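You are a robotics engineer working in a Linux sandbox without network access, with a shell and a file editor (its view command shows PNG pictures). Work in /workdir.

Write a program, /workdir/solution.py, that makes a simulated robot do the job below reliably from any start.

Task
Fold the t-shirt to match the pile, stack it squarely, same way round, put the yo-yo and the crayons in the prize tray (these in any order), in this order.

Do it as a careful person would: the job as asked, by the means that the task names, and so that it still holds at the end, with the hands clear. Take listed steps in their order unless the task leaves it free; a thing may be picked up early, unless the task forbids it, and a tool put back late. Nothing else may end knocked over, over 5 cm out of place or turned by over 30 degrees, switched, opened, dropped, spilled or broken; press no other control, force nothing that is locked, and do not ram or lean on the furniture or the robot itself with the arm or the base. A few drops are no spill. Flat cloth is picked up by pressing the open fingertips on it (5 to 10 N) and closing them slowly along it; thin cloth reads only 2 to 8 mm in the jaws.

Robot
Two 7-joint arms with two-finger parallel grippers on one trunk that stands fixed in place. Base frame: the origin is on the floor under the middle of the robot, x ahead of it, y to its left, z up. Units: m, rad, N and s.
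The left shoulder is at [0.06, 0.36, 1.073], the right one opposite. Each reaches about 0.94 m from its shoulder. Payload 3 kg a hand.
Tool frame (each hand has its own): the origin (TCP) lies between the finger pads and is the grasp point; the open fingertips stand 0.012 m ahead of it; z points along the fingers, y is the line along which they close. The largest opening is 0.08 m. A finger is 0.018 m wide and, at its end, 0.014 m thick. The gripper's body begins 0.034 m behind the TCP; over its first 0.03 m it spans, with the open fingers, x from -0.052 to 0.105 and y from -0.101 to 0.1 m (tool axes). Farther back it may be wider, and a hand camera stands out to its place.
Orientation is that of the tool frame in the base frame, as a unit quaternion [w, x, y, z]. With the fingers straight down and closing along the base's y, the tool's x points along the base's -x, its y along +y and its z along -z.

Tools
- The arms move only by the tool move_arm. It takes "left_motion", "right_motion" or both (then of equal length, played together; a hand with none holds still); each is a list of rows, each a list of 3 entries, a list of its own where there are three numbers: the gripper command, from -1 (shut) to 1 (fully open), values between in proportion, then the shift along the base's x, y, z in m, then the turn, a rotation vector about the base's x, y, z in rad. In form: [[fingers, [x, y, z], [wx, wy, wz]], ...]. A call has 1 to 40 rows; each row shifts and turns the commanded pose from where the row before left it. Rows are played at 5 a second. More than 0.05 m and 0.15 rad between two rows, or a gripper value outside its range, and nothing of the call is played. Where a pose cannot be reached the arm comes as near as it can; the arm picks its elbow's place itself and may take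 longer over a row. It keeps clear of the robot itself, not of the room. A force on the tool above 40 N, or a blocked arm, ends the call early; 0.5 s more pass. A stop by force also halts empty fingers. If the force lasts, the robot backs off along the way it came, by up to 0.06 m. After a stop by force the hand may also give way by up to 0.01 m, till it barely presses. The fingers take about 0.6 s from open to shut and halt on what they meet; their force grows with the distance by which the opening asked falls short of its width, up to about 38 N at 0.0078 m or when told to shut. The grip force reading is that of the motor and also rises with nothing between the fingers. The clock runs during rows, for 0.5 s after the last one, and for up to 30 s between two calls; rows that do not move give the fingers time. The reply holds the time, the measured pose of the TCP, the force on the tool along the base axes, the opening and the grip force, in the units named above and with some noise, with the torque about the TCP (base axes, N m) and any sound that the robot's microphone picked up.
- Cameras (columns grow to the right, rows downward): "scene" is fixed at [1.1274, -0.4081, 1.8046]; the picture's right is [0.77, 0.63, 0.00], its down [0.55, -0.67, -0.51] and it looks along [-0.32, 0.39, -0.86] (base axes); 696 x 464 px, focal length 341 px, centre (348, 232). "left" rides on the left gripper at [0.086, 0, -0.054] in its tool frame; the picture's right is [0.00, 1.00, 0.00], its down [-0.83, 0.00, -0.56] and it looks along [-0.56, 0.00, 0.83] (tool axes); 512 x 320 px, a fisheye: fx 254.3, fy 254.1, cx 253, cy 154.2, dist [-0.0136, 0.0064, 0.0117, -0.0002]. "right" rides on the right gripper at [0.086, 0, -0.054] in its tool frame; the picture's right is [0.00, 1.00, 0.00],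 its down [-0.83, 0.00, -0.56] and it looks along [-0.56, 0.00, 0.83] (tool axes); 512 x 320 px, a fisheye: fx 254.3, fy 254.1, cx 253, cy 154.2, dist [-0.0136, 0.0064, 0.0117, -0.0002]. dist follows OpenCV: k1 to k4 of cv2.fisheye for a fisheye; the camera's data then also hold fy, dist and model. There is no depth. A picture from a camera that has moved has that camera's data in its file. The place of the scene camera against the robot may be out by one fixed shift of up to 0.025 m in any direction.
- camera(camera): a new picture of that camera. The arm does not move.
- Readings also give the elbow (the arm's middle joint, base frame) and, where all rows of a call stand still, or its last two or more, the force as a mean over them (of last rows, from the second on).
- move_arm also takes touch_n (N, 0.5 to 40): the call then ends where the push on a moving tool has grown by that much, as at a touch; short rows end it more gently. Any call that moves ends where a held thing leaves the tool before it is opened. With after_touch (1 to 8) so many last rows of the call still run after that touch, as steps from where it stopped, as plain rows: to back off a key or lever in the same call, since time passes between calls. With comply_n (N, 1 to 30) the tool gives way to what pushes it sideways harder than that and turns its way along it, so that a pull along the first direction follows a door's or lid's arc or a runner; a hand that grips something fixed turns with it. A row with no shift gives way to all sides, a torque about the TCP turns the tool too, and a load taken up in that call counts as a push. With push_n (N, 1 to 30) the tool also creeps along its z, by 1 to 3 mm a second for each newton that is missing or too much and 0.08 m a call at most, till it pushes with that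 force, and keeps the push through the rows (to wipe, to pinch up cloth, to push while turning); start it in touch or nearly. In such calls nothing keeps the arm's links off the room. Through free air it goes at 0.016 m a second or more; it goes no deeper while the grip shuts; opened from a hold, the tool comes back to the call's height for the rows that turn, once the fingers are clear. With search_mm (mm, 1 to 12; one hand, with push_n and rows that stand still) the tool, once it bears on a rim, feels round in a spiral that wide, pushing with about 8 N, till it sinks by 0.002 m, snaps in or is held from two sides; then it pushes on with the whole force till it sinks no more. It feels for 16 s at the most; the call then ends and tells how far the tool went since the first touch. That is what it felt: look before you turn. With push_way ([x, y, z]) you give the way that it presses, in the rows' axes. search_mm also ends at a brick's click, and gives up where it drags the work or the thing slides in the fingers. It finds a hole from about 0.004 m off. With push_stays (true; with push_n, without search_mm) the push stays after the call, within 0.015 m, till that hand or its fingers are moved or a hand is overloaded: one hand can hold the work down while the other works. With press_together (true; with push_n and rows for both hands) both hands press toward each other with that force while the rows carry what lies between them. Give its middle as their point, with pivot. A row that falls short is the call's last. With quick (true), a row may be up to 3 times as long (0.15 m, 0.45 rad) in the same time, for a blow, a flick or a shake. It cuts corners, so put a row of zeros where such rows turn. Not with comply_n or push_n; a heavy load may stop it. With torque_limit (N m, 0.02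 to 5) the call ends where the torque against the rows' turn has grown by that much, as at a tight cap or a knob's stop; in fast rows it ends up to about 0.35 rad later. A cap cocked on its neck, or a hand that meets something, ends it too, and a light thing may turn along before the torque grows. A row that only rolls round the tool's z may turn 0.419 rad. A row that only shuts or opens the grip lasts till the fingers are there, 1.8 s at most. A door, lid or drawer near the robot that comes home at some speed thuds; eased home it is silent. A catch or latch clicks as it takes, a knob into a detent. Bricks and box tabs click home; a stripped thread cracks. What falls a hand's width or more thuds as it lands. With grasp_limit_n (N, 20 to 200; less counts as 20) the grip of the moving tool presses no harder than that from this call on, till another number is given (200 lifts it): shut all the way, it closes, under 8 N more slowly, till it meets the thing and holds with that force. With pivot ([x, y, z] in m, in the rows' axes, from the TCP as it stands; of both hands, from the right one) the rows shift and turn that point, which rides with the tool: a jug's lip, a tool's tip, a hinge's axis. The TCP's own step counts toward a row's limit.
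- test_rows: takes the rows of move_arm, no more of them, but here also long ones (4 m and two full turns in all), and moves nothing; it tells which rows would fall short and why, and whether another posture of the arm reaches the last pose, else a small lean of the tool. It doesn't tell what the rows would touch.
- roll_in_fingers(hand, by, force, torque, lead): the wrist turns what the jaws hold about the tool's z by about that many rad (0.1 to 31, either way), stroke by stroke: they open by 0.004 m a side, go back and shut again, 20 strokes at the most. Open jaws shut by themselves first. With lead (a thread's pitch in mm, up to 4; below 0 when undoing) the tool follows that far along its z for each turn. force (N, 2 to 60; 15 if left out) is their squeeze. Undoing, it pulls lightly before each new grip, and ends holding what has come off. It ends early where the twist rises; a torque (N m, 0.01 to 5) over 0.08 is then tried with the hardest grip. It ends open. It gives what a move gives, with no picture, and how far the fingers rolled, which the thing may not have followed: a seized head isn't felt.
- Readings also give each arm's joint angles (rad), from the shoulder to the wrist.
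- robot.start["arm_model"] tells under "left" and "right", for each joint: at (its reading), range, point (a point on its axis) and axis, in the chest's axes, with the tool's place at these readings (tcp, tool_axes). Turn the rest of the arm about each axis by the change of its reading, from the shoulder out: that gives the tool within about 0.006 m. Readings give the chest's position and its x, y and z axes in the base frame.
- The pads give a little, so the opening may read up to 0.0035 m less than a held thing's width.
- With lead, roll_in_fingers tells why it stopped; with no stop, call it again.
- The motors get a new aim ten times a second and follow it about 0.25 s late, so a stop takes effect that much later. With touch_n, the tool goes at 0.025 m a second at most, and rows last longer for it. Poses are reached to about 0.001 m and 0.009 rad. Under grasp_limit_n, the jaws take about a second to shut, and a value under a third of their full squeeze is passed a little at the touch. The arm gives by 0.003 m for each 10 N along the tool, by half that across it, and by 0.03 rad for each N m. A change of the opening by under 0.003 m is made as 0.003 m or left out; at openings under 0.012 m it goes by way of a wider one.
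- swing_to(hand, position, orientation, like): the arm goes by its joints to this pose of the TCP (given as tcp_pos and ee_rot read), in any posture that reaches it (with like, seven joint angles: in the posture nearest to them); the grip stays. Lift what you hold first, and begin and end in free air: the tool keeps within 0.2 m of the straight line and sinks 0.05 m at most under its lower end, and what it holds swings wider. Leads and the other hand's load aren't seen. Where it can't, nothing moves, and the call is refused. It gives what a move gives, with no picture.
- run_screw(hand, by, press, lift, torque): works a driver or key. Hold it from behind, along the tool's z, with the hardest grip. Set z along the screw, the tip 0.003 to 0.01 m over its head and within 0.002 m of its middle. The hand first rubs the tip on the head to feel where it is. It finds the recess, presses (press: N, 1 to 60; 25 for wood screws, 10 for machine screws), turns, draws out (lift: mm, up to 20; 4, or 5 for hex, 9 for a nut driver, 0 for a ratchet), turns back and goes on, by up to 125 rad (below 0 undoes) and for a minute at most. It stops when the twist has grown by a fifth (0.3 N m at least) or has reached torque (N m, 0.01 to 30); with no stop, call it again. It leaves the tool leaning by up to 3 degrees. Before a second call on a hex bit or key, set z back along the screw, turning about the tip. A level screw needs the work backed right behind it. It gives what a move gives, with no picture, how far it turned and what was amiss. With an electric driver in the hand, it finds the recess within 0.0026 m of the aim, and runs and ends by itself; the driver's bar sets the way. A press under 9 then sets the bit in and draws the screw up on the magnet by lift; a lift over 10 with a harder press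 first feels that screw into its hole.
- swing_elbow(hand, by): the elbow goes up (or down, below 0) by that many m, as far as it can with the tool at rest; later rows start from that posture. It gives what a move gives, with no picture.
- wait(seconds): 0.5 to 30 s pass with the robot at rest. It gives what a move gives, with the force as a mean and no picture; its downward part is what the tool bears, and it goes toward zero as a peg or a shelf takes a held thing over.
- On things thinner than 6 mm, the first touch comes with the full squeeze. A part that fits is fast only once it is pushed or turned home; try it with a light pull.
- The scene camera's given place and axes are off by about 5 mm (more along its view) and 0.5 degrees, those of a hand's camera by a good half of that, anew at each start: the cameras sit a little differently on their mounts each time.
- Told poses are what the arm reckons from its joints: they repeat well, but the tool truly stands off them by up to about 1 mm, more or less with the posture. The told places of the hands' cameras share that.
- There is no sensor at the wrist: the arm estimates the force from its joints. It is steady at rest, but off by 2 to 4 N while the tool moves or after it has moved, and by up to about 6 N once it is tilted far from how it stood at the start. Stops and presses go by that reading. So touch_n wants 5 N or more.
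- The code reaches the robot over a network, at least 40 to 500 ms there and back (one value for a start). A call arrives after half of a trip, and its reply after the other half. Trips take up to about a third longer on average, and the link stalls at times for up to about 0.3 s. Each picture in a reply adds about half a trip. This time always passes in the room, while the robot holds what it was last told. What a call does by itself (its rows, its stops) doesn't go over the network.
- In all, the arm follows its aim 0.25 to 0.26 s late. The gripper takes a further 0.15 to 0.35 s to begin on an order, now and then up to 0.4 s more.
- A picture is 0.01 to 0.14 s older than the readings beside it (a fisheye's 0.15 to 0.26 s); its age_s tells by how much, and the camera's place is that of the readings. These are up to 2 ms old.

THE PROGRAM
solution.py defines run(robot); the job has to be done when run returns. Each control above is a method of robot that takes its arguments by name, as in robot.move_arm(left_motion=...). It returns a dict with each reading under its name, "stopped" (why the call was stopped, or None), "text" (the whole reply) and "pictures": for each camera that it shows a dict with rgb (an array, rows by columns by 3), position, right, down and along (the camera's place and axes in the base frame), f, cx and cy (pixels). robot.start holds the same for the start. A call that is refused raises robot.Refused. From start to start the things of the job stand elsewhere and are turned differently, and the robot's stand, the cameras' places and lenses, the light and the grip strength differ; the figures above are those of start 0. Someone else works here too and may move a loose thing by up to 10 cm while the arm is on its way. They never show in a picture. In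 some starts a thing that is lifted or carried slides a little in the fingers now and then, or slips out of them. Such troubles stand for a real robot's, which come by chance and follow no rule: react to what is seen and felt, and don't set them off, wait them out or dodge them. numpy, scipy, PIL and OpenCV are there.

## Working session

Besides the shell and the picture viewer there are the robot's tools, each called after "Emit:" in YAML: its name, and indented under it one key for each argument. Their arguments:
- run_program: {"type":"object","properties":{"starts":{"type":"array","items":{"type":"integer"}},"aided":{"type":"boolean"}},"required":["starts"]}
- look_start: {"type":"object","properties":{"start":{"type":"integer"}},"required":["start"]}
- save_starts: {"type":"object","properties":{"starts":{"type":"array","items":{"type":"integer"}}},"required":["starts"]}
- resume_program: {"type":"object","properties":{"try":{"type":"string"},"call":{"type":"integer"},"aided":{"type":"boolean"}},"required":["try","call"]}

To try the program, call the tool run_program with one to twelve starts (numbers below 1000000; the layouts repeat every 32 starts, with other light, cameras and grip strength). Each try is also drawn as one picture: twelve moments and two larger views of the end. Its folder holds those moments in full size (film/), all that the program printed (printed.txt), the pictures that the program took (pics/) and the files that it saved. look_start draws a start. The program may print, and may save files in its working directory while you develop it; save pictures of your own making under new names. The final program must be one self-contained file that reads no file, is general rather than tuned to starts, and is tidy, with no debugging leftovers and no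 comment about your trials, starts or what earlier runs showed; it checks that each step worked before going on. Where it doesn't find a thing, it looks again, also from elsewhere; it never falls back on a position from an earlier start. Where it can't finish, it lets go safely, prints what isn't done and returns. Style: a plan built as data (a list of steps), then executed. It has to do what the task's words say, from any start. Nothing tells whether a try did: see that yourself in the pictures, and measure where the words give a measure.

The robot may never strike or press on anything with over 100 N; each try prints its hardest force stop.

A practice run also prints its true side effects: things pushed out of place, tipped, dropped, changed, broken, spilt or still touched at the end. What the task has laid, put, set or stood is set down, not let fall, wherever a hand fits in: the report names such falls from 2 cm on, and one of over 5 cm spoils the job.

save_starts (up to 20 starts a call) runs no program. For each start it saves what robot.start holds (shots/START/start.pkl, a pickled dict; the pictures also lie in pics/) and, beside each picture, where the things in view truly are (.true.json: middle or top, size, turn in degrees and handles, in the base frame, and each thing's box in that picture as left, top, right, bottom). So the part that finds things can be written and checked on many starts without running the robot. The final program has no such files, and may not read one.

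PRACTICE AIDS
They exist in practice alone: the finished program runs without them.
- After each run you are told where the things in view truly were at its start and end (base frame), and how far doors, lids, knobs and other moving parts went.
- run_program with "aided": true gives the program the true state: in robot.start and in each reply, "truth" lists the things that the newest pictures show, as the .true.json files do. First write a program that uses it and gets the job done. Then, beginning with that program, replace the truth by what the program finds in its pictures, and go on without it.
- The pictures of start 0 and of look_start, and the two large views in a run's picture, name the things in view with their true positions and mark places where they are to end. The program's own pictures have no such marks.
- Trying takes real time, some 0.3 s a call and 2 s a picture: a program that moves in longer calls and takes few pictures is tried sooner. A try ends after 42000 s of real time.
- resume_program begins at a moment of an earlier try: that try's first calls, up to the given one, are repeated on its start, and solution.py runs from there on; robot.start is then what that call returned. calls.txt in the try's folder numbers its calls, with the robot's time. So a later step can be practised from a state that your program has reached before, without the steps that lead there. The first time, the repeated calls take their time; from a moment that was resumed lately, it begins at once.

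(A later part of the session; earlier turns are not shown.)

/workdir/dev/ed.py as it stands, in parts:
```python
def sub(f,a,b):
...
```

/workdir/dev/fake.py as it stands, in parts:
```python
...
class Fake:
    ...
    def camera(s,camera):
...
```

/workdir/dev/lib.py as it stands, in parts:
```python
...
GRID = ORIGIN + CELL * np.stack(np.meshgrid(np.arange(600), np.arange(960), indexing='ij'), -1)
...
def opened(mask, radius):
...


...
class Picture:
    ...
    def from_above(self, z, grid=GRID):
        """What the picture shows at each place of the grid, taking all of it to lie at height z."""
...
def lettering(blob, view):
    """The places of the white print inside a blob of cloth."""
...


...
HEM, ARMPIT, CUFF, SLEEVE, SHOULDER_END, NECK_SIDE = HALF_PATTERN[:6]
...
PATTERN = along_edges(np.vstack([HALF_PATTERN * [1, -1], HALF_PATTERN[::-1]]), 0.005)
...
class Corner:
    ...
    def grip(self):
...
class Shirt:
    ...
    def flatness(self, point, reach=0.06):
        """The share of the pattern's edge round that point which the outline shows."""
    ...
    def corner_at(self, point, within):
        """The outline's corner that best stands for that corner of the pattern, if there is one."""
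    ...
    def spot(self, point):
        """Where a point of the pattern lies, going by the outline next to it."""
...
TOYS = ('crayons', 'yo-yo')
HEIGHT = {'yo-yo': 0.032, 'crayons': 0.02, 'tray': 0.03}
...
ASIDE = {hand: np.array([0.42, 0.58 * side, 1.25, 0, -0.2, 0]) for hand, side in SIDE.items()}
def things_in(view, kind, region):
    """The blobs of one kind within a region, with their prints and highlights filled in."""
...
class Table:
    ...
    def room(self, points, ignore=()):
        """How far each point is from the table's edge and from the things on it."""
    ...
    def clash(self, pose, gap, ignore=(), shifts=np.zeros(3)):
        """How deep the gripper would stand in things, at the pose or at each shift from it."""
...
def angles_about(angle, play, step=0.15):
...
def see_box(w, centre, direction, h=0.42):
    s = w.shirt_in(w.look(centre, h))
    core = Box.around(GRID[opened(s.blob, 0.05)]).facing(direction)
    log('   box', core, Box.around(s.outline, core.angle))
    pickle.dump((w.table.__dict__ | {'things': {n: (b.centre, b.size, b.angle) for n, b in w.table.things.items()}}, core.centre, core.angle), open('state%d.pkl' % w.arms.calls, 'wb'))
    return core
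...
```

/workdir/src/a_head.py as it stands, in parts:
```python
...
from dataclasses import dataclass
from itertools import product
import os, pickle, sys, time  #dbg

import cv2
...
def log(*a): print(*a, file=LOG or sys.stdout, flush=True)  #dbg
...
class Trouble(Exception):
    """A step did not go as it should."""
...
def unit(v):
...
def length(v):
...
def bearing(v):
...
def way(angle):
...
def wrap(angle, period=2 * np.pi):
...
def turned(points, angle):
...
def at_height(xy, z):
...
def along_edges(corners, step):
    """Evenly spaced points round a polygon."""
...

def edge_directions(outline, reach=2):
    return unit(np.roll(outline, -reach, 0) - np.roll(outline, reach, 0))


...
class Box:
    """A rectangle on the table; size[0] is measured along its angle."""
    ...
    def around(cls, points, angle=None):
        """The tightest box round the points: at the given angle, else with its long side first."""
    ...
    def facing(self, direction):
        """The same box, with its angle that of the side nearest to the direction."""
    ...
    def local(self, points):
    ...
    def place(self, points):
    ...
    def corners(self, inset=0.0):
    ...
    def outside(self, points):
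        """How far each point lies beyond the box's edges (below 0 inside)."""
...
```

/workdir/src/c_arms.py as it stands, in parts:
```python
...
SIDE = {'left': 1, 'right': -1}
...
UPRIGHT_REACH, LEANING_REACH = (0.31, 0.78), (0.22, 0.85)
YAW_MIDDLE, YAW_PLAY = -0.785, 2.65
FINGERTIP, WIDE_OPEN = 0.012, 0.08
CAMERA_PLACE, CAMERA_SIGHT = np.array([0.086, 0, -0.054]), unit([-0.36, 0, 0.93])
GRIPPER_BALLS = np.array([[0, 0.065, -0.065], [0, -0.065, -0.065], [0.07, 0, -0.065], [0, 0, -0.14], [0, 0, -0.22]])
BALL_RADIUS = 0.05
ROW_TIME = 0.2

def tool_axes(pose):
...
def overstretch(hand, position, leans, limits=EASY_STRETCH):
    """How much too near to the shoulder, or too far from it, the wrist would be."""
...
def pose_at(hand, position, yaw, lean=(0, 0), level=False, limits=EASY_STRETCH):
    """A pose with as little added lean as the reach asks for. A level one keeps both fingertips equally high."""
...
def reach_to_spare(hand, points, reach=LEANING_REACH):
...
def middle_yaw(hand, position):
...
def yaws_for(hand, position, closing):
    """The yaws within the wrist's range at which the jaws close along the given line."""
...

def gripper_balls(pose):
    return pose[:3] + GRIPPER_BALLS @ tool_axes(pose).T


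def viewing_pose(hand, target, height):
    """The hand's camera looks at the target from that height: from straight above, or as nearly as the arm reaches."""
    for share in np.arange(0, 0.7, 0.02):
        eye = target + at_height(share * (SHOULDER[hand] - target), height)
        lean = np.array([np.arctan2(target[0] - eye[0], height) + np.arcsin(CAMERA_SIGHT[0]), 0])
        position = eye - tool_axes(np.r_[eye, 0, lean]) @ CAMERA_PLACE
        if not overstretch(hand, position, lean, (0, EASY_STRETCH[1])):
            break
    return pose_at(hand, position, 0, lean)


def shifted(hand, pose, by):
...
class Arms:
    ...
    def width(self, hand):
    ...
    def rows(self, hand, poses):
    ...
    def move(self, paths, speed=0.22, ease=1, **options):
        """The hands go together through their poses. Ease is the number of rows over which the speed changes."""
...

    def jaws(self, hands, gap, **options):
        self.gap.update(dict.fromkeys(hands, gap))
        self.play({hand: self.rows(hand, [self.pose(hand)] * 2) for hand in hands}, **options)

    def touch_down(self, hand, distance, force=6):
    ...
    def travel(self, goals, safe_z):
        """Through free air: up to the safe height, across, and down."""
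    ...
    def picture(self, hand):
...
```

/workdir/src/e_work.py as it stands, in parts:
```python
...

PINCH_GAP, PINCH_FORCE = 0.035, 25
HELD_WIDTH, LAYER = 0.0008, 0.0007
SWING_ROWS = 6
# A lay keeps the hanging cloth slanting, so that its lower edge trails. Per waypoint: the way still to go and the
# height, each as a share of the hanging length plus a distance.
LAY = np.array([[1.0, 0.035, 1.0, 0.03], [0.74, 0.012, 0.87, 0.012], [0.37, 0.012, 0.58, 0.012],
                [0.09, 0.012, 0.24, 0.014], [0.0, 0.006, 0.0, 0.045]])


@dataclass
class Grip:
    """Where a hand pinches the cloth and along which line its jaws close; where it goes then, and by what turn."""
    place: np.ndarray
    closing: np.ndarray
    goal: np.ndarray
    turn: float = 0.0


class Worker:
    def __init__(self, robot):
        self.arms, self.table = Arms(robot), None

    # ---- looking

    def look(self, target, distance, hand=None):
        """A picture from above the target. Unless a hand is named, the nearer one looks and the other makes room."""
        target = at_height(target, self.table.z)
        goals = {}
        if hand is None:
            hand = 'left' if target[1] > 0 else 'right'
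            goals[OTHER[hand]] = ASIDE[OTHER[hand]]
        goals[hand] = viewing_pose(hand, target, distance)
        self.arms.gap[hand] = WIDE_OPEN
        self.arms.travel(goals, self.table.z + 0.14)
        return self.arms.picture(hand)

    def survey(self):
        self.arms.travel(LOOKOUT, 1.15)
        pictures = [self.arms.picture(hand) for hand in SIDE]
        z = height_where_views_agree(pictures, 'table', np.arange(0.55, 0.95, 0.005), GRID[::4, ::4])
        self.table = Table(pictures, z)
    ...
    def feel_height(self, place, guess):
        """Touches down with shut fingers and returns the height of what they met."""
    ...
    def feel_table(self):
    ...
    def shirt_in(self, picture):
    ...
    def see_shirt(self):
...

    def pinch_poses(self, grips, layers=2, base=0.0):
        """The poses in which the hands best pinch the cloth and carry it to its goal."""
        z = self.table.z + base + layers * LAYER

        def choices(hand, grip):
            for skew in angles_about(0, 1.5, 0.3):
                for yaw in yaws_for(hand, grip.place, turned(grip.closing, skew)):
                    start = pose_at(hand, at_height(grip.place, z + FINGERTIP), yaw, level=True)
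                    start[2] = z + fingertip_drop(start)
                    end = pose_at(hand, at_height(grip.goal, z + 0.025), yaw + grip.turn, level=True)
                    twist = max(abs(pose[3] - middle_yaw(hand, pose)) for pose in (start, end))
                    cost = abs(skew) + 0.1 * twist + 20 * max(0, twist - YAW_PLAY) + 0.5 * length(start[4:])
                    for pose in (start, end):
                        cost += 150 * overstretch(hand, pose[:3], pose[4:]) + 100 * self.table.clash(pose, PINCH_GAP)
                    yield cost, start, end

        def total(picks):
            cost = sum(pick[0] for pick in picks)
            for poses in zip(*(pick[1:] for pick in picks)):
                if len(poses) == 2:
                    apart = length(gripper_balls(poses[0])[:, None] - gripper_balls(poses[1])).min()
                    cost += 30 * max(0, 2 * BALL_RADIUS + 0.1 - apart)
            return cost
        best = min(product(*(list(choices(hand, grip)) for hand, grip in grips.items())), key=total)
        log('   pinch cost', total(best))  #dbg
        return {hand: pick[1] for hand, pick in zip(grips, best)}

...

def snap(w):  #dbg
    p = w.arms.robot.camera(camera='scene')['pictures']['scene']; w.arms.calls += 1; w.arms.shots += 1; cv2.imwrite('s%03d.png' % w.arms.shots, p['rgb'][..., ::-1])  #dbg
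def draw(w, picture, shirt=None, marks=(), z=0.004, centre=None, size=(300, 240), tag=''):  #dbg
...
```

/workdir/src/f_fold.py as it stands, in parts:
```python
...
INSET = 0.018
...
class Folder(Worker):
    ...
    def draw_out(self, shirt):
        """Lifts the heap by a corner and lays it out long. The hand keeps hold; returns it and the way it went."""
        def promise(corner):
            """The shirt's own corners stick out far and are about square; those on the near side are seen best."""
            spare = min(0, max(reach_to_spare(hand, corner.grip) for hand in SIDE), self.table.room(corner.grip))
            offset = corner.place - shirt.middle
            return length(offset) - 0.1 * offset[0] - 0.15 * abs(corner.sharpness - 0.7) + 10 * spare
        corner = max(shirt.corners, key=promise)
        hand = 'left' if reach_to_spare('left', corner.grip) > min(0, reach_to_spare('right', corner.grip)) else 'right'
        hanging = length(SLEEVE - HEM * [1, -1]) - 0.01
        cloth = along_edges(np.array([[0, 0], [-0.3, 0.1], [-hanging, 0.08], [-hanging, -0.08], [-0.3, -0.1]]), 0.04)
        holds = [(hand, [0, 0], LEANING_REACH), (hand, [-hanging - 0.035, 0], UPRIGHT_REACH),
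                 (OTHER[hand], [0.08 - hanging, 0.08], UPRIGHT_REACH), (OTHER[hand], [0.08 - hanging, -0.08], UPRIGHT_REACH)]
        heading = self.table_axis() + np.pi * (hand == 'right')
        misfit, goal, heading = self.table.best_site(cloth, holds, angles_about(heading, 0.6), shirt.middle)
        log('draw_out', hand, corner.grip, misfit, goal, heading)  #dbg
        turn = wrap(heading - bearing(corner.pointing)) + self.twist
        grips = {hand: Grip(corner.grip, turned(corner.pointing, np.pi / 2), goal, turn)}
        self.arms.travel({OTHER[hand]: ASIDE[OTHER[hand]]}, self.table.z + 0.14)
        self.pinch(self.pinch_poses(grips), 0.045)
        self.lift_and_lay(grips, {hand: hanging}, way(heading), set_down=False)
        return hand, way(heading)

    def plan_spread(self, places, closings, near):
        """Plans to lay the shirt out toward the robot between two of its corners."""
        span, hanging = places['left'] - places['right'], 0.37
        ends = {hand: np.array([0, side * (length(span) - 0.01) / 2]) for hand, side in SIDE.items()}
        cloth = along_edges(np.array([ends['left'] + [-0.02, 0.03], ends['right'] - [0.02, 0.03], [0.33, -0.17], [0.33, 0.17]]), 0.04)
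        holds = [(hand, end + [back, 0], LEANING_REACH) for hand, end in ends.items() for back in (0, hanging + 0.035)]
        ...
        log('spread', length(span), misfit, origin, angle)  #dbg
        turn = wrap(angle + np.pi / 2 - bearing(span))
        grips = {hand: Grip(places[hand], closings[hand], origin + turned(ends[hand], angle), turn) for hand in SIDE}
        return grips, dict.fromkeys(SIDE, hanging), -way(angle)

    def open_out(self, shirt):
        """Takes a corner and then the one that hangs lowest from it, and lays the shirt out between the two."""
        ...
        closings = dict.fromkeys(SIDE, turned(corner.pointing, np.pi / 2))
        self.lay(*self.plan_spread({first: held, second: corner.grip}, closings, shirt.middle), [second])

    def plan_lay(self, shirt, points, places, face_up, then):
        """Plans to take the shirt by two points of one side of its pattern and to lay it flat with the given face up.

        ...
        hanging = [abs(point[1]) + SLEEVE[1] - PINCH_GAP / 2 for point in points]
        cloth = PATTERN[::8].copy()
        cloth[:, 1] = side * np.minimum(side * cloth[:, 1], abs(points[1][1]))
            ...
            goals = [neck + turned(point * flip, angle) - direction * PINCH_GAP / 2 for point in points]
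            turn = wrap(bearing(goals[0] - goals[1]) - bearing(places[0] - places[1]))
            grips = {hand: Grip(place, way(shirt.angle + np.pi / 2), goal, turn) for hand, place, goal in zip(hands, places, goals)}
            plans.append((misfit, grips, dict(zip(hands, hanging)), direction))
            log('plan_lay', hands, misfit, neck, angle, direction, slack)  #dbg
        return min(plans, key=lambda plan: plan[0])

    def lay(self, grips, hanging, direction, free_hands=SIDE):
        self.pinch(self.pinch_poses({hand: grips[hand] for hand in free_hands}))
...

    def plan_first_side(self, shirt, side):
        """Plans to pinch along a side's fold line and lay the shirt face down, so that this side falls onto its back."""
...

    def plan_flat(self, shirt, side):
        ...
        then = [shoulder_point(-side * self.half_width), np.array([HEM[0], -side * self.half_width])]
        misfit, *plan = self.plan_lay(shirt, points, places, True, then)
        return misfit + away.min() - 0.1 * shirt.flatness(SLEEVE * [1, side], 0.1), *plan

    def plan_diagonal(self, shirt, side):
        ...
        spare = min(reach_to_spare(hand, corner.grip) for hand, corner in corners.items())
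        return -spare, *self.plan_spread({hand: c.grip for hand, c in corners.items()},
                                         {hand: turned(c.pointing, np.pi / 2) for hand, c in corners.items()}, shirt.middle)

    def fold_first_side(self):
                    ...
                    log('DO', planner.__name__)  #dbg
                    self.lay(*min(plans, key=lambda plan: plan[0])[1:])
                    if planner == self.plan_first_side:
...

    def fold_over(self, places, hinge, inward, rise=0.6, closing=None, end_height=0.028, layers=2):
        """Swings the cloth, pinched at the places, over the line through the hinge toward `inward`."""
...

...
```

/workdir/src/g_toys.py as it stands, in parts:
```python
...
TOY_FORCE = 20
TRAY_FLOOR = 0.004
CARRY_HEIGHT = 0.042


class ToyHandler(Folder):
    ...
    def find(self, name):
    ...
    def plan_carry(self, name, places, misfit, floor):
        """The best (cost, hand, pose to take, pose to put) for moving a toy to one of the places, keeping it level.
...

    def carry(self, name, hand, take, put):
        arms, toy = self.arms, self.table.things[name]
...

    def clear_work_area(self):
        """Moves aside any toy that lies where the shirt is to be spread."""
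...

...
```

```bash
cd /workdir && sed -n 2,3p runs/015_start24/log.txt | cut -c1-1200; tail -n +4 runs/015_start24/log.txt | cut -c1-150
```

```text
0.42 60 left 0 left hand would fall short: row 3 (row 3: the arm would meet the other arm; short by 0.064 m and 0.052 rad; another posture of the arm reaches the last pose)
['left hand would fall short', 'pictures', 'stopped', 'text', 'truth']
0.42 60 left 0.2 every row is in reach
0.42 60 left 0.4 every row is in reach
0.42 60 right 0 left hand would fall short: row 3 (row 3: the arm would meet the other arm; short by 0.153 m and 0.768 rad; another posture of the arm
0.42 60 right 0.2 left hand would fall short: row 3 (row 3: the arm would meet the other arm; short by 0.153 m and 0.768 rad; another posture of the a
0.42 60 right 0.4 left hand would fall short: row 3 (row 3: the arm would meet the other arm; short by 0.126 m and 0.628 rad; another posture of the a
0.42 90 left 0 left hand would fall short: row 3 (row 3: the arm would meet the other arm; short by 0.145 m and 0.087 rad; another posture of the arm 
0.42 90 left 0.2 left hand would fall short: row 8 (row 8: the arm would meet the other arm; short by 0.058 m and 0.14 rad; another posture of the arm
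0.42 90 left 0.4 every row is in reach
0.42 90 right 0 left hand would fall short: row 3, 4 (row 3: the arm would meet the other arm; short by 0.017 m and 0.07 rad; another posture of the a
0.42 90 right 0.2 every row is in reach
0.42 90 right 0.4 every row is in reach
0.42 120 left 0 left hand would fall short: row 3 (row 3: the arm would meet the other arm; short by 0.126 m and 0.122 rad; another posture of the arm
0.42 120 left 0.2 left hand would fall short: row 3, 8 (row 3: the arm would meet the other arm; short by 0.127 m and 0.14 rad; another posture of the
0.42 120 left 0.4 left hand would fall short: row 3, 8 (row 3: the arm would meet the other arm; short by 0.207 m and 0.279 rad; another posture of th
0.42 120 right 0 every row is in reach
0.42 120 right 0.2 every row is in reach
0.42 120 right 0.4 every row is in reach
0.55 60 left 0 right hand would fall short: row 8 (row 8: the arm would meet the other arm; short by 0.084 m and 0.489 rad; another posture of the arm
0.55 60 left 0.2 right hand would fall short: row 8 (row 8: the arm would meet the other arm; short by 0.05 m and 0.367 rad; another posture of the ar
0.55 60 left 0.4 right hand would fall short: row 8 (row 8: the arm would meet the other arm; short by 0.029 m and 0.262 rad; another posture of the a
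0.55 60 right 0 left hand would fall short: row 3 (row 3: the arm would meet the other arm; short by 0.098 m and 0.489 rad; another posture of the arm
0.55 60 right 0.2 right hand would fall short: row 6, 7, 8 (row 6: the arm would meet the other arm; short by 0.027 m and 0.0 rad; another posture of 
0.55 60 right 0.4 every row is in reach
0.55 90 left 0 left hand would fall short: row 3 (row 3: the arm would meet the other arm; short by 0.154 m and 0.087 rad; another posture of the arm 
0.55 90 left 0.2 right hand would fall short: row 8 (row 8: the arm would meet the other arm; short by 0.051 m and 0.157 rad; another posture of the a
0.55 90 left 0.4 right hand would fall short: row 8 (row 8: the arm would meet the other arm; short by 0.011 m and 0.035 rad; another posture of the a
0.55 90 right 0 left hand would fall short: row 3 (row 3: the arm would meet the other arm; short by 0.05 m and 0.227 rad; another posture of the arm 
0.55 90 right 0.2 left hand would fall short: row 3, 4 (row 3: the arm would meet the other arm; short by 0.03 m and 0.14 rad; another posture of the 
0.55 90 right 0.4 every row is in reach
0.55 120 left 0 left hand would fall short: row 3 (row 3: the arm would meet the other arm; short by 0.153 m and 0.157 rad; another posture of the arm
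0.55 120 left 0.2 left hand would fall short: row 3, 5, 6, 7 (row 3: the arm would meet the other arm; short by 0.224 m and 0.262 rad; another posture
0.55 120 left 0.4 left hand would fall short: row 3 (row 3: the arm would meet the other arm; short by 0.218 m and 0.279 rad; another posture of the a
0.55 120 right 0 left hand would fall short: row 3, 4 (row 3: the arm would meet the other arm; short by 0.118 m and 0.489 rad; another posture of the
0.55 120 right 0.2 left hand would fall short: row 3, 4 (row 3: the arm would meet the other arm; short by 0.082 m and 0.332 rad; another posture of t
0.55 120 right 0.4 left hand would fall short: row 3, 4 (row 3: the arm would meet the other arm; short by 0.069 m and 0.279 rad; another posture of t
```

```bash
cd /workdir && cat dev/ed.py dev/t_fake.py dev/fake.py dev/build.py
```

```text
def sub(f,a,b):
    f='/workdir/'+f; s=open(f).read(); assert a in s,(f,a[:60]); open(f,'w').write(s.replace(a,b))
def between(f,a,b,new):
    f='/workdir/'+f; s=open(f).read(); i=s.index(a); j=s.index(b,i) if b else len(s); open(f,'w').write(s[:i]+new+s[j:])
import sys,os,time
sys.path.insert(0,'/workdir/dev')
import lib
from lib import *
from fake import Fake
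a='runs/011_start17/';b='runs/011_start30/'
import glob
g=lambda d,*n:[glob.glob('/workdir/'+d+'p%03d*.pkl'%i)[0][9:] for i in n]
r=Fake(17,g(a,1,2,3,4,3,3,3,3,5,9,13,19)+g(b,15,16),0.732)
os.chdir('tmp/f_start24'); t=time.time()
lib.Worker.see_shirt=lambda self:self.shirt_in(self.look(self.table.things['shirt'].centre,.6))
run(r)
print(time.time()-t)
"""kinematic stand-in that replays saved pictures, to catch coding errors"""
import numpy as np,pickle
from scipy.spatial.transform import Rotation as R
class Fake:
    class Refused(Exception): pass
    def __init__(s,start,pics,zt):
        s.start=pickle.load(open(f'shots/{start}/start.pkl','rb')); s.d=dict(s.start); s.pics=list(pics); s.zt=zt
    def move_arm(s,touch_n=None,grasp_limit_n=None,**kw):
        d=s.d=dict(s.d,stopped=None,text='')
        assert len({len(v) for v in kw.values()})==1
        for k,rows in kw.items():
            h=k[:-7]; p=np.array(d[h+'_tcp_pos']); r=R.from_quat(np.roll(d[h+'_ee_rot'],-1)); assert 1<=len(rows)<=40
            for g,dp,dr in rows:
                assert np.linalg.norm(dp)<=0.05 and np.linalg.norm(dr)<=0.15,(dp,dr)
                p=p+dp; r=R.from_rotvec(dr)*r
                if touch_n and p[2]<s.zt+0.012: p[2]=s.zt+0.012; d['stopped']='touch'; break
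            d[h+'_tcp_pos']=p.tolist(); d[h+'_ee_rot']=np.roll(r.as_quat(),1).tolist(); d[h+'_gripper_width']=max(0.045 if grasp_limit_n==20 else 0.003,(g+1)*0.04)
        d['clock']+=0.7+0.2*len(rows)
        return d
    def camera(s,camera):
        if camera=='scene': return {'pictures':{'scene':s.start['pictures']['scene']}}
        if len(s.pics)>1: f=s.pics.pop(0)
        else: f=s.pics[0]
        return {'pictures':{camera:pickle.load(open('/workdir/'+f,'rb'))}}
import glob,sys,re
# build.py [final] [extra files...]
args=sys.argv[1:]; final='final' in args; extra=[a for a in args if a.endswith('.py')]
src=''.join(open(f).read() for f in sorted(glob.glob('src/*.py'))+extra)
if final:
    src=''.join(l for l in src.splitlines(True) if not l.rstrip().endswith('#dbg'))
open('dev/lib.py' if 'lib' in args else 'solution.py','w').write(src.rstrip()+'\n')
```

```bash
cd /workdir && cp -r src /tmp/src_012 && cat > /tmp/ed1.py <<'E'
import sys; sys.path.insert(0,'/workdir/dev')
from ed import *
sub('src/a_head.py','from itertools import product\n','from itertools import product\nimport re\n')
sub('src/a_head.py','def edge_directions(','''def covering(corners, step=0.05):
    """Points round a polygon and across its inside."""
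    rim = along_edges(corners, step)
    return np.vstack([rim, (rim[::2] + rim.mean(0)) / 2, rim.mean(0)])


def edge_directions(''')
sub('src/c_arms.py','''GRIPPER_BALLS = np.array([[0, 0.065, -0.065], [0, -0.065, -0.065], [0.07, 0, -0.065], [0, 0, -0.14], [0, 0, -0.22]])
BALL_RADIUS = 0.05
''','''HAND_BALLS = np.array([[0, 0.065, -0.065], [0, -0.065, -0.065], [0.07, 0, -0.065], [0, 0, -0.14], [0, 0, -0.25]])
BALL_RADII = np.array([0.07, 0.07, 0.07, 0.09, 0.17])
''')
between('src/c_arms.py','def gripper_balls(pose):','def viewing_pose','''def hand_balls(path):
    """The room that a hand and its wrist want at each pose, as the middles of some balls."""
    return np.array([pose[:3] + HAND_BALLS @ tool_axes(pose).T for pose in path])


def crowding(one, other):
    return np.max(BALL_RADII + BALL_RADII[:, None] - length(one[:, None] - other[:, :, None]), initial=0)


''')
sub('src/c_arms.py','''    def jaws(self, hands''','''    def shortfall(self, paths):
        """By how much the arms would miss these poses, going there from where they are."""
        motions = {}
        for hand, path in paths.items():
            approach = np.linspace(self.pose(hand), shifted(hand, path[0], [0, 0, 0.12]), 7)
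            approach[1:] = [pose_at(hand, pose[:3], pose[3], pose[4:]) for pose in approach[1:]]
            motions[hand + '_motion'] = self.rows(hand, [*approach, *path])
        misses = re.findall(r'short by (\\S+) m and (\\S+) rad', (text := self.robot.test_rows(**motions)['text']))
        self.calls += 1; log('%3d test' % self.calls, [p[0][3:] for p in paths.values()], text[:170].replace('\\n', '|'))  #dbg
        return max((float(metres) + 0.1 * float(angle) for metres, angle in misses), default=float('short' in text))

    def jaws(self, hands''')
between('src/e_work.py','PINCH_GAP, PINCH_FORCE','class Worker','''PINCH_GAP, PINCH_FORCE = 0.035, 25
HELD_WIDTH, LAYER = 0.0008, 0.0011
SWING_ROWS = 6
# A lift, per waypoint: its share of the way across and of the way up.
LIFT = np.array([[0, 0], [0.02, 0.25], [0.2, 0.65], [0.45, 0.9], [0.7, 1.0]])
# A lay keeps the hanging cloth slanting, so that its lower edge trails. Per waypoint: the way still to go and the
# height, each as a share of the hanging length plus a distance.
LAY = np.array([[1.0, 0.035, 1.0, 0.03], [0.74, 0.012, 0.87, 0.012], [0.37, 0.012, 0.58, 0.012],
                [0.09, 0.012, 0.24, 0.014], [0.0, 0.006, 0.0, 0.045], [0.0, 0.0, 0.0, 0.022]])


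@dataclass
class Grip:
    """The line along which a hand's jaws close, and its route from there as rows of [x, y, height, turn]."""
    closing: np.ndarray
    route: np.ndarray


def pinch_height(layers):
    return FINGERTIP + (layers - 1) * LAYER


def fingertip_drop(pose):
    """How far the lowest edge of the fingertips is below the tool's centre."""
    tilt = length(pose[4:])
    return FINGERTIP * np.cos(tilt) + 0.007 * np.sin(tilt)


def lay_routes(places, goals, hanging, direction, turn=None, layers=2, base=0.0):
    """Routes that lift the cloth till it hangs free and lay it out in the given direction, trailing behind the hands."""
    places, goals = np.array(places), np.array(goals)
    if turn is None:
        turn = wrap(bearing(goals[0] - goals[1]) - bearing(places[0] - places[1]))
    lays = np.array([[np.r_[goal - direction * back, base + up, turn] for back, up in LAY[:, ::2] * hang + LAY[:, 1::2]]
                     for goal, hang in zip(goals, hanging)])
    before, after, low = places.mean(0), lays[:, 0, :2].mean(0), pinch_height(layers)

    def lifted(place, top, across, up):
        offset = (1 - across) * (place - before) + across * turned(top[:2] - after, -turn)
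        return np.r_[before + across * (after - before) + turned(offset, across * turn), low + up * (top[2] - low), across * turn]
    return [np.array([*(lifted(place, lay[0], *shares) for shares in LIFT), *lay]) for place, lay in zip(places, lays)]


''')
between('src/e_work.py','    def pinch_poses','def snap(w)','''    def postures(self, hand, grip):
        """Each way in which a hand could follow its route, as (cost, poses, room taken)."""
        choices = [(abs(skew), yaw, tilt) for skew in angles_about(0, 1.5, 0.37) for tilt in (0, 0.4, -0.4)
                   for yaw in yaws_for(hand, grip.route[0], turned(grip.closing, skew))]
        for cost, yaw, tilt in choices if self.arms.gap[hand] else [(0, self.arms.pose(hand)[3], 0)]:
            path = np.array([pose_at(hand, [x, y, self.table.z + z], yaw + turn, tilt * way(yaw + turn), i in (0, len(grip.route) - 1))
                             for i, (x, y, z, turn) in enumerate(grip.route)])
            twist = np.abs(path[:, 3] - middle_yaw(hand, path)).max()
            cost += 0.1 * twist + 20 * max(0, twist - YAW_PLAY) + 0.5 * length(path[0, 4:]) + 0.1 * abs(tilt)
            cost += 150 * overstretch(hand, path[:, :3], path[:, 4:]).max()
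            path[0, 2] += fingertip_drop(path[0]) - FINGERTIP
            yield cost + 100 * sum(self.table.clash(pose, PINCH_GAP) for pose in path[[0, -1]]), path, hand_balls(path)

    def plan_paths(self, options, most_cost=6):
        """The poses for the best of the options (each a grip for one hand or both) that the arms can carry out."""
        plans = []
        for grips in options:
            for picks in product(*(list(self.postures(hand, grip)) for hand, grip in grips.items())):
                costs, paths, balls = zip(*picks)
                plans.append((sum(costs) + (10 * crowding(*balls) if len(picks) == 2 else 0), dict(zip(grips, paths))))
        for cost, paths in sorted(plans, key=lambda plan: plan[0])[:40]:
            log('   path cost %.2f' % cost)  #dbg
            if cost > most_cost:
                break
            if self.arms.shortfall(paths) < 0.004:
                return paths
        raise Trouble('the cloth is out of reach')

    def pinch(self, paths, gap=PINCH_GAP):
        """The free hands press their open fingertips on the cloth where their paths begin, and shut them."""
        arms = self.arms
        poses = {hand: path[0] for hand, path in paths.items() if arms.gap[hand]}
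        arms.gap.update(dict.fromkeys(poses, gap))
        idle = {hand: pose for hand, pose in ASIDE.items() if hand not in paths}
        arms.travel({**idle, **{hand: shifted(hand, pose, [0, 0, 0.05]) for hand, pose in poses.items()}}, self.table.z + 0.14)
        arms.move(poses, speed=0.05, ease=2)
        arms.jaws(poses, 0, grasp_limit_n=PINCH_FORCE)
        self.check_held(poses)

    def check_held(self, hands):
        for hand in hands:
            if self.arms.width(hand) < HELD_WIDTH:
                raise Trouble(f'the {hand} hand holds no cloth')

    def let_go(self, hands, stroke=(0, 0)):
        """Opens the jaws a little and strokes the pinched pleat over as they leave."""
        self.arms.jaws(hands, max(map(self.arms.width, hands)) + 0.02)
        poses = {hand: self.arms.pose(hand) for hand in hands}
        self.arms.move({hand: [shifted(hand, pose, at_height(stroke, up)) for up in (0.006, 0.05)]
                        for hand, pose in poses.items()}, speed=0.12)

    def lift_and_lay(self, paths, taut=False):
        arms, top = self.arms, len(LIFT)
        arms.move({hand: path[1:top + 1] for hand, path in paths.items()}, ease=SWING_ROWS)
        self.check_held(paths)
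        if taut:
            stretch = self.pull_taut()
            paths = {hand: [shifted(hand, pose, stretch[hand]) for pose in path] for hand, path in paths.items()}
        snap(self)  #dbg
        arms.move({hand: path[top + 1:] for hand, path in paths.items()}, ease=SWING_ROWS - 1)
        self.check_held(paths)

    def pull_taut(self):
        """The hands draw apart till they feel the cloth between them. Returns the shifts that leave it just straight."""
        poses = {hand: self.arms.pose(hand) for hand in SIDE}
        outward = {hand: side * at_height(unit((poses['left'] - poses['right'])[:2]), 0) for hand, side in SIDE.items()}
        self.arms.move({hand: shifted(hand, poses[hand], 0.02 * outward[hand]) for hand in SIDE}, speed=0.01, touch_n=5)
        log('   taut', [round(length((self.arms.pose(h) - poses[h])[:3]), 4) for h in SIDE])  #dbg
        return {hand: (self.arms.pose(hand) - poses[hand])[:3] - self.ease_off * outward[hand] for hand in SIDE}


''')
f='src/f_fold.py'
sub(f,"cloth = along_edges(np.array([[0, 0], [-0.3, 0.1], [-hanging, 0.08], [-hanging, -0.08], [-0.3, -0.1]]), 0.04)","cloth = covering(np.array([[0, 0], [-0.3, 0.1], [-hanging, 0.08], [-hanging, -0.08], [-0.3, -0.1]]))")
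between(f,"        turn = wrap(heading - bearing(corner.pointing)) + self.twist","        return hand, way(heading)","""        twist = wrap(heading - bearing(corner.pointing)) + np.pi / 2
        route, = lay_routes([corner.grip], [goal], [hanging], way(heading), wrap(twist))
        paths = self.plan_paths([{hand: Grip(turned(corner.pointing, np.pi / 2), route[:-1])}])
        self.pinch(paths, 0.045)
        self.lift_and_lay(paths)
""")
sub(f,"""cloth = along_edges(np.array([ends['left'] + [-0.02, 0.03], ends['right'] - [0.02, 0.03], [0.33, -0.17], [0.33, 0.17]]), 0.04)""","""cloth = covering(np.array([ends['left'] + [-0.02, 0.03], ends['right'] - [0.02, 0.03], [0.33, -0.12], [0.33, 0.12]]))""")
between(f,"        turn = wrap(angle + np.pi / 2 - bearing(span))","    def open_out","""        routes = lay_routes([places[hand] for hand in SIDE], origin + turned(list(ends.values()), angle), [hanging] * 2, -way(angle))
        return {hand: Grip(closings[hand], route) for hand, route in zip(SIDE, routes)}

""")
sub(f,"self.lay(*self.plan_spread({first: held, second: corner.grip}, closings, shirt.middle), [second])","self.lay(self.plan_spread({first: held, second: corner.grip}, closings, shirt.middle))")
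sub(f,"cloth = PATTERN[::8].copy()","cloth = covering(PATTERN[::9])")
between(f,"            turn = wrap(bearing(goals[0] - goals[1])","            log('plan_lay'","""            routes = lay_routes(places, goals, hanging, direction)
            plans.append((misfit, {hand: Grip(way(shirt.angle + np.pi / 2), route) for hand, route in zip(hands, routes)}))
""")
between(f,"    def lay(self","    def plan_first_side","""    def lay(self, grips):
        paths = self.plan_paths([grips])
        middle_line = np.mean([grip.route[len(LIFT):, :2] for grip in grips.values()], 0)
        self.pinch(paths)
        self.lift_and_lay(paths, taut=True)
        self.let_go(paths, 0.02 * unit(middle_line[-1] - middle_line[0]))
        self.table.things['shirt'].centre = middle_line.mean(0)

""")
sub(f,"""        misfit, *plan = self.plan_lay(shirt, points, places, True, then)
        return misfit + away.min() - 0.1 * shirt.flatness(SLEEVE * [1, side], 0.1), *plan""","""        misfit, grips = self.plan_lay(shirt, points, places, True, then)
        return misfit + away.min() - 0.1 * shirt.flatness(SLEEVE * [1, side], 0.1), grips""")
sub(f,"return -spare, *self.plan_spread({hand: c.grip for hand, c in corners.items()},\n                                         {","return -spare, self.plan_spread({hand: c.grip for hand, c in corners.items()},\n                                        {")
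sub(f,"self.lay(*min(plans, key=lambda plan: plan[0])[1:])","self.lay(min(plans, key=lambda plan: plan[0])[1])")
between(f,"    def fold_over",None,'''    def fold_over(self, places, hinge, inward, layers, tugs=np.zeros((2, 2))):
        """Pinches the cloth at two places, tugs it straight and swings it over the line through the hinge."""
        def route(place, tug):
            radius = (hinge - place - tug) @ inward - PINCH_GAP / 2
            angles = np.linspace(0, np.pi, 9)
            shares = (1 - np.cos(angles)) / 2
            arc = place + tug + np.outer(shares, inward) * (2 * radius + PINCH_GAP / 2 - 0.004)
            heights = pinch_height(layers) + 0.003 + (0.006 + 0.003 * layers) * shares + 0.6 * radius * np.sin(angles)
            return np.vstack([np.r_[place, pinch_height(layers), 0], np.c_[arc, heights, 0 * heights]])
        grips = [Grip(inward, route(place, tug)) for place, tug in zip(places, tugs)]
        paths = self.plan_paths([dict(zip(SIDE, grips)), dict(zip(SIDE, grips[::-1]))])
        self.pinch(paths)
        self.arms.move({hand: path[1:] for hand, path in paths.items()}, speed=0.16, ease=2)
        self.check_held(paths)
        self.let_go(paths, 0.02 * inward)

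    def fold_second_side(self):
        shirt = self.see_shirt()
        side = max((1, -1), key=lambda s: shirt.flatness(SLEEVE * [1, s], 0.1) + shirt.flatness(HEM * [1, s]))
        outline = turned(shirt.outline - shirt.neck, -shirt.angle) * [1, side]
        slope, offset = np.polyfit(*outline[(outline[:, 1] < 0) & (np.abs(outline[:, 0] - HEM[0] / 2) < 0.17)].T, 1)
        hinge = shirt.place([0, side * (self.half_width + 0.6 * (offset + self.half_width))])
        inward = turned(unit([slope, -side]), shirt.angle)
        inset = np.array([INSET, -0.014 * side])
        corner = shirt.corner_at(HEM * [1, side], 0.08)
        log('second side', side, slope, offset, corner, shirt.place(HEM * [1, side]), shirt.flatness(SLEEVE * [1, side], 0.1))  #dbg
        if shirt.face_up or not corner or shirt.flatness(SLEEVE * [1, side], 0.1) < 0.4:
            raise Trouble('the open side does not lie flat')
        places = [shirt.spot((SLEEVE + [-0.006, -0.026]) * [1, side]), corner.place + turned(inset, shirt.angle)]
        gathered = shirt.place(HEM * [1, side]) - corner.place
        self.fold_over(places, hinge, inward, 2, [0 * inward, 0.8 * gathered * (gathered @ inward < -0.008)])
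        return shirt
''')
f='src/g_toys.py'
sub(f,"CARRY_HEIGHT = 0.042","CARRY_HEIGHT = 0.042\nLIFTED = np.array([0, 0, CARRY_HEIGHT, 0, 0, 0])")
between(f,"    def carry(self","    def clear_work_area",'''    def way_between(self, name, hand, take, put):
        """Poses low over the table from one place to another, by way of a point that keeps hand and toy off other things."""
        vias = np.vstack([(take + put)[:2] / 2, GRID[::16, ::16][self.table.from_edge[::16, ::16] > 0.03]])
        costs, poses = 0.01 * (length(vias - take[:2]) + length(vias - put[:2])), []
        for share in np.linspace(0, 1, 13):
            pose = take + share * (put - take) + LIFTED
            shifts = at_height((vias - vias[0]) * (1 - abs(2 * share - 1)), 0)
            places = pose[:3] + shifts
            costs += self.table.clash(pose, WIDE_OPEN, [name], shifts - [0, 0, 0.01]) + 3 * overstretch(hand, places, pose[4:])
            for cloth in {'pile', 'shirt'} & set(self.table.things):
                costs += np.maximum(0.055 - self.table.things[cloth].outside(places[:, :2]), 0)
            poses.append(pose + np.pad(shifts, ((0, 0), (0, 3))))
        return np.array(poses)[:, costs.argmin()]

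    def carry(self, name, hand, take, put):
        arms, toy = self.arms, self.table.things[name]
        log('carry', name, hand, take, put)  #dbg
        arms.gap[hand] = WIDE_OPEN
        arms.travel({**ASIDE, hand: shifted(hand, take, -0.06 * tool_axes(take)[:, 2])}, self.table.z + 0.14)
        arms.move({hand: take}, speed=0.02, touch_n=10)
        view = arms.picture(hand).from_above(self.table.z + HEIGHT[name])
        between = GRID[view[name] & (length(GRID - take[:2]) < 0.1)]
        log('   between', len(between), between.mean(0) - take[:2] if len(between) else '')  #dbg
        if length((arms.pose(hand) - take)[:3]) > 0.006 or not len(between) or length(between.mean(0) - take[:2]) > 0.03:
            raise Trouble(f'the {name} is not between the fingers')
        arms.jaws([hand], 0, grasp_limit_n=TOY_FORCE)
        if abs(arms.width(hand) - toy.size[1]) > 0.015:
            raise Trouble(f'the {name} is not in the jaws')
        arms.move({hand: self.way_between(name, hand, take, put)}, speed=0.15, ease=2)
        arms.move({hand: put - [0, 0, 0.001, 0, 0, 0]}, speed=0.012, touch_n=7)
        if arms.pose(hand)[2] > put[2] + 0.012:
            arms.move({hand: self.way_between(name, hand, put, take)}, speed=0.15, ease=2)
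            raise Trouble(f'something is in the way of the {name}')
        arms.jaws([hand], arms.width(hand) + 0.01)
        arms.move({hand: shifted(hand, arms.pose(hand), [0, 0, 0.06])}, speed=0.1)
        self.table.things[name] = Box(put[:2], toy.size, toy.angle + put[3] - take[3])

    def put_in_tray(self, name):
        """Where no hand reaches both the toy and the tray, the toy is passed on by way of the table."""
        others = [self.table.things[other] for other in TOYS if other != name]
        for _ in range(4):
            tray, toy = self.find('tray'), self.find(name)
            if tray.outside(toy.centre) < -0.02:
                return
            first = all(tray.outside(other.centre) > 0 for other in others)

            def in_tray(spots, rim):
                outline = spots[:, None] + rim
                margin = np.min([-tray.outside(outline) - 0.003] + [other.outside(outline) for other in others], (0, 2))
                left_free = np.abs(tray.local(outline)[..., 0]).min(1) if first else 0.015
                return 10 * np.maximum(0.006 - margin, 0) + np.maximum(0.015 - margin, 0) + 3 * np.maximum(0.015 - left_free, 0)

            def on_table(spots, rim):
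                spare = np.min([reach_to_spare(hand, spots, UPRIGHT_REACH) for hand in SIDE], 0)
                return 3 * np.maximum(0.13 - self.table.room(spots, [name]), 0) + 3 * np.maximum(0.03 - spare, 0) + 0.02 * length(spots - tray.centre)
            plan = (self.plan_carry(name, GRID[::2, ::2][tray.outside(GRID[::2, ::2]) < -0.02], in_tray, TRAY_FLOOR)
                    or self.plan_carry(name, GRID[::8, ::8][self.table.from_edge[::8, ::8] > 0.1], on_table, 0))
            log('plan', plan)  #dbg
            if not plan:
                raise Trouble(f'the {name} is out of reach')
            self.carry(name, *plan[1:])
        raise Trouble(f'the {name} is not in the tray')

    def back_off(self):
        """Sets down what the hands hold and takes them away."""
        arms = self.arms
        for hand in SIDE:
            if not arms.gap[hand] and arms.width(hand) > 0.025:
                arms.touch_down(hand, arms.pose(hand)[2] - self.table.z - 0.015)
        holding = [hand for hand in SIDE if not arms.gap[hand] and arms.pose(hand)[2] > self.table.z + 0.1]
        if holding:
            arms.move({hand: shifted(hand, arms.pose(hand), [0, 0, self.table.z + 0.09 - arms.pose(hand)[2]]) for hand in holding}, speed=0.12)
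        if shut := [hand for hand in SIDE if not arms.gap[hand]]:
            self.let_go(shut)

''')
E
python3 /tmp/ed1.py && cat > dev/e7.py <<'E'


def run(robot):
    try: main(robot)
    except Trouble as e: print('trouble', e); log('trouble', e)
def budget(w, t=5600):
    if time.time() - w.arms.t0 > t: raise SystemExit
def retry(w, f, n=3):
    for i in range(n):
        try: return f()
        except Trouble as e:
            log('trouble', e); w.back_off()
            if i == n - 1: raise
def see_box(w, centre, direction, h=0.42):
    s = w.shirt_in(w.look(centre, h))
    core = Box.around(GRID[opened(s.blob, 0.05)]).facing(direction)
    log('   box', core, Box.around(s.outline, core.angle)); save(w, core)
    return core
def save(w, core=None):
    pickle.dump((w.table.__dict__ | {'things': {n: (b.centre, b.size, b.angle) for n, b in w.table.things.items()}}, core and (core.centre, core.size, core.angle)), open('state%d.pkl' % w.arms.calls, 'wb'))
def pair(box, end, inset=(0.02, 0.022)):
    return [box.place((box.size / 2 - inset) * [end, sg]) for sg in (1, -1)]
def see_pile(w, extra=0.0, tag=''):
    old = w.table.things['pile']; p = w.look(old.centre, 0.4); v = p.from_above(w.table.z + w.table.pile_height + extra)
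    blob = things_in(v, 'cloth', old.outside(GRID) < 0.05)[0]; L = lettering(blob, v)
    box = Box.around(GRID[blob]); box = box.facing(0)
    log('pile', box, 'letters', len(L), len(L) and Box.around(L), len(L) and box.local(L.mean(0)))
    draw(w, p, None, along_edges((old if extra else box).corners(), 0.008), w.table.pile_height + extra, old.centre + [0, 0.1], tag=tag); save(w)
    return box
def hem_over(w, strip, pile):
    hinge = strip.place([strip.size[0] / 2 - pile.size[0] + 0.006, 0])
    w.fold_over(pair(strip, -1), hinge, way(strip.angle), 4)
    return see_box(w, hinge + 0.12 * way(strip.angle), strip.angle, 0.35)
def turn_over(w, b, pile, least):
    d = way(pile.angle)
    for off in np.arange(least, 0.5, 0.02):
        target = Box(pile.place([0, off]), b.size, pile.angle); base = 0.006 + w.table.pile_height * (off < 0.22)
        routes = lay_routes(pair(b, -1)[::-1], np.array(pair(target, -1, (0.034, 0.02))), [0.215] * 2, -d, layers=8, base=base)
        if reach_to_spare('left', routes[0][-1]) < -0.02: continue
        try: paths = w.plan_paths([{h: Grip(way(b.angle), r) for h, r in zip(SIDE, routes)}], 2.5); break
        except Trouble: pass
    else: raise Trouble('no turn over')
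    log('offset', off); w.pinch(paths); w.lift_and_lay(paths); w.let_go(paths, -0.02 * d)
    see_pile(w, 0.012, 'two hands, offset %.2f' % off)
    return target, off
def one_hand(w, b, pile, mode, floor=0.0):
    h = 'right'; H = w.table.pile_height
    loc = (b.size / 2 - 0.022) * {'side': (0, -1), 'fold': (-1, 0)}[mode[0]]; d = turned(unit(loc), pile.angle)
    p, q, turn = b.place(loc), pile.place(loc) - 0.012 * d, wrap(pile.angle - b.angle)
    if mode[1] == 'lift': route, = lay_routes([p], [q], [2 * length(loc) + 0.015], d, turn, 8, H + 0.006)
    else: route = np.array([np.r_[p + f * (q - p), up, f * turn] for f, up in ((0, floor + pinch_height(8)), (0.05, H + mode[1]), (0.6, H + mode[1]), (0.97, H + 0.035), (1, H + 0.028))])
    paths = w.plan_paths([{h: Grip(turned(unit(loc), b.angle), route)}]); w.pinch(paths)
    if mode[1] == 'lift': w.lift_and_lay(paths)
    else: w.arms.move({h: paths[h][1:3]}, speed=0.1, ease=2); snap(w); w.arms.move({h: paths[h][3:]}, speed=0.1, ease=2)
    w.let_go(paths, 0.02 * d)
    see_pile(w, 0.012, str(mode))
def main(robot):
    st = int(os.getcwd().split('start')[-1]); k = list(STARTS).index(st); least, mode = STARTS[st]
    w = ToyHandler(robot); w.ease_off = (0.0, 0.005)[k % 2]
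    w.survey(); w.feel_table(); pile = w.table.things['pile']
    w.table.pile_height = w.feel_height(max(pile.corners(0.05), key=lambda c: reach_to_spare('right', c)), w.table.z + 0.06) - w.table.z
    pile = w.table.things['pile'] = see_pile(w); w.half_width = pile.size[1] / 2 - 0.002; log('pile height', w.table.pile_height)
    retry(w, w.clear_work_area, 4)
    def sides(): w.fold_first_side(); return w.fold_second_side()
    see = w.see_shirt
    def see2():
        s = see()
        if time.time() - w.arms.t0 > 4300: raise Trouble('budget')
        return s
    w.see_shirt = see2
    s = retry(w, sides, 2)
    b = hem_over(w, see_box(w, s.place([-0.235, 0]), s.angle), pile); off = 1
    if least is not None:
        b, off = turn_over(w, b, pile, least)
        if off > 0.24: b = see_box(w, b.centre, b.angle, 0.35)
    if off > 0: one_hand(w, b, pile, mode, w.table.pile_height * (off < 0.2))
    w.table.pile_height += 0.025; del w.table.things['shirt']
    for name in TOYS: retry(w, lambda: w.put_in_tray(name), 4)
    w.arms.travel(ASIDE, w.table.z + 0.2)
STARTS = {24: (0, ('side', 0.04)), 32: (0, ('side', 0.04)), 9: (0, ('side', 0.04)), 19: (0.14, ('side', 0.035)), 25: (0.14, ('side', 0.06)), 56: (0.28, ('side', 0.05)),
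          22: (0.28, ('side', 0.1)), 50: (0.28, ('side', 'lift')), 30: (0.28, ('side', 'lift')), 17: (None, ('fold', 'lift')), 20: (None, ('fold', 'lift')), 49: (None, ('fold', 'lift'))}
E
python3 - <<'E'
import sys; sys.path.insert(0,'/workdir/dev')
from ed import *
sub('dev/fake.py',"    def camera(s","    def test_rows(s,**kw):\n        for rows in kw.values():\n            assert len(rows)<=40 and sum(np.linalg.norm(r[1]) for r in rows)<4 and sum(np.linalg.norm(r[2]) for r in rows)<12.5\n        assert len({len(v) for v in kw.values()})==1\n        return {'text':'every row is in reach'}\n    def camera(s")
E
grep -E "p0[0-9]+_|^DO|draw_out|found|box" runs/011_start17/log.txt | cut -c1-60 | tr '\n' ';' ; echo; grep -E "p0[0-9]+_|^DO|draw_out|found|box" runs/011_start30/log.txt | cut -c1-24 | tr '\n' ';'
```

```text
  3 p001_left {'centre': [0.52, 0.259, 0.758], 'top_z': 0.81;  5 p002_right {'centre': [0.52, 0.259, 0.758], 'top_z': 0.8;  8 p003_left {'centre': [0.52, 0.259, 0.758], 'top_z': 0.81; 11 p004_right {'centre': [0.52, 0.259, 0.758], 'top_z': 0.8; 17 p005_left {'centre': [0.52, 0.259, 0.758], 'top_z': 0.81; 19 p006_left {'centre': [0.52, 0.259, 0.758], 'top_z': 0.81; 21 p007_right {'centre': [0.52, 0.259, 0.758], 'top_z': 0.8;draw_out left [0.391 0.266] 0.0023699414028675245 [0.535 0.4; 31 p009_right {'centre': [0.537, 0.185, 0.749], 'top_z': 0.; 44 p011_right {'centre': [0.483, -0.047, 0.739], 'top_z': 0; 47 p012_right {'centre': [0.483, -0.047, 0.739], 'top_z': 0; 50 p013_right {'centre': [0.483, -0.047, 0.739], 'top_z': 0; 64 p015_right {'centre': [0.559, -0.08, 0.737], 'top_z': 0.; 78 p017_right {'centre': [0.564, -0.08, 0.737], 'top_z': 0.; 92 p019_right {'centre': [0.567, -0.072, 0.737], 'top_z': 0;
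  3 p001_left {'centre':;  5 p002_right {'centre';  8 p003_left {'centre':; 11 p004_right {'centre'; 17 p005_left {'centre':; 19 p006_left {'centre':; 21 p007_right {'centre';draw_out left [0.33  0.2; 31 p009_right {'centre'; 44 p011_right {'centre'; 58 p013_right {'centre'; 72 p015_right {'centre'; 83 p016_right {'centre';
```

```bash
cd /workdir && cat dev/truths.py | head -40; sed -n 1,40p dev/tablefit.py | cut -c1-200; ls tmp | head -30; ls dev
```

```text
import json,pickle,sys,numpy as np
def truth(i):
    T={}
    for c in ('scene','left','right'):
        for t in json.load(open(f'shots/{i}/pics/000_{c}.true.json'))['things']:
            n=t['name']
            if n.startswith('folded'):
                if n in T and T[n]['centre'][2]>t['centre'][2]: continue
            T[n]=t
    return T
if __name__=='__main__':
  for i in map(int,sys.argv[1:]):
    T=truth(i)
    s=T['orange t-shirt']; c=np.array(s['centre']); n=np.array(s['neck'])-c
    def f(k):
        if k not in T: return '-'
        t=T[k]; p=t.get('centre',t.get('top'))
        return '(%.2f %.2f %d)'%(p[0],p[1],t['yaw'])
    oc=np.array(s['own_corners'])-c
    print(i,i%32,'shirt',c,int(np.degrees(np.arctan2(n[1],n[0]))),np.round(np.linalg.norm(oc,axis=1),2),'yo',f('yo-yo'),'cr',f('crayons'),'tray',f('tray'),'pile',f('folded orange t-shirt'),json.load(open(f'shots/{i}/pics/000_scene.json'))['position'])
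import sys,os,pickle,numpy as np,cv2
sys.path.insert(0,'dev')
from truths import truth
im=np.full((700,1100,3),255,np.uint8)
px=lambda p:(int((1.1-p[1])*500),int((1.4-p[0])*500))
for i in sorted(map(int,os.listdir('shots'))):
    T=truth(i)
    for k,c in (('orange t-shirt',(0,128,255)),('yo-yo',(0,0,255)),('crayons',(255,0,0)),('tray',(160,0,160)),('folded orange t-shirt',(0,128,0))):
        if k in T:
            p=T[k].get('centre',T[k].get('top')); cv2.putText(im,str(i),px(p),0,0.33,c,1)
    s=T['orange t-shirt']; n=np.array(s['neck'])-s['centre']; a=np.degrees(np.arctan2(n[1],n[0]))
    if not 110<a<165: print(i,a)
for y in (0.36,-0.36):
    cv2.circle(im,px((0.06,y)),int(0.79*500),(0,0,0),1);cv2.circle(im,px((0.06,y)),int(0.88*500),(128,128,128),1)
for x in np.arange(0,1.4,0.1):
    for y in np.arange(-1,1.01,0.1): cv2.circle(im,px((x,y)),1,(0,0,0),-1)
cv2.imwrite('tmp/a.png',im)
a.png
b.png
f
f_start24
m0.png
m12.png
m18.png
m6.png
base0.py
build.py
core.py
e1.py
e2.py
e3.py
e4.py
e5.py
e6.py
e7.py
ed.py
fake.py
flat_aided.py
last.sh
lib.py
mont.py
speed.py
t_fake.py
t_fit.py
t_heap.py
t_state.py
tablefit.py
top.py
truths.py
```

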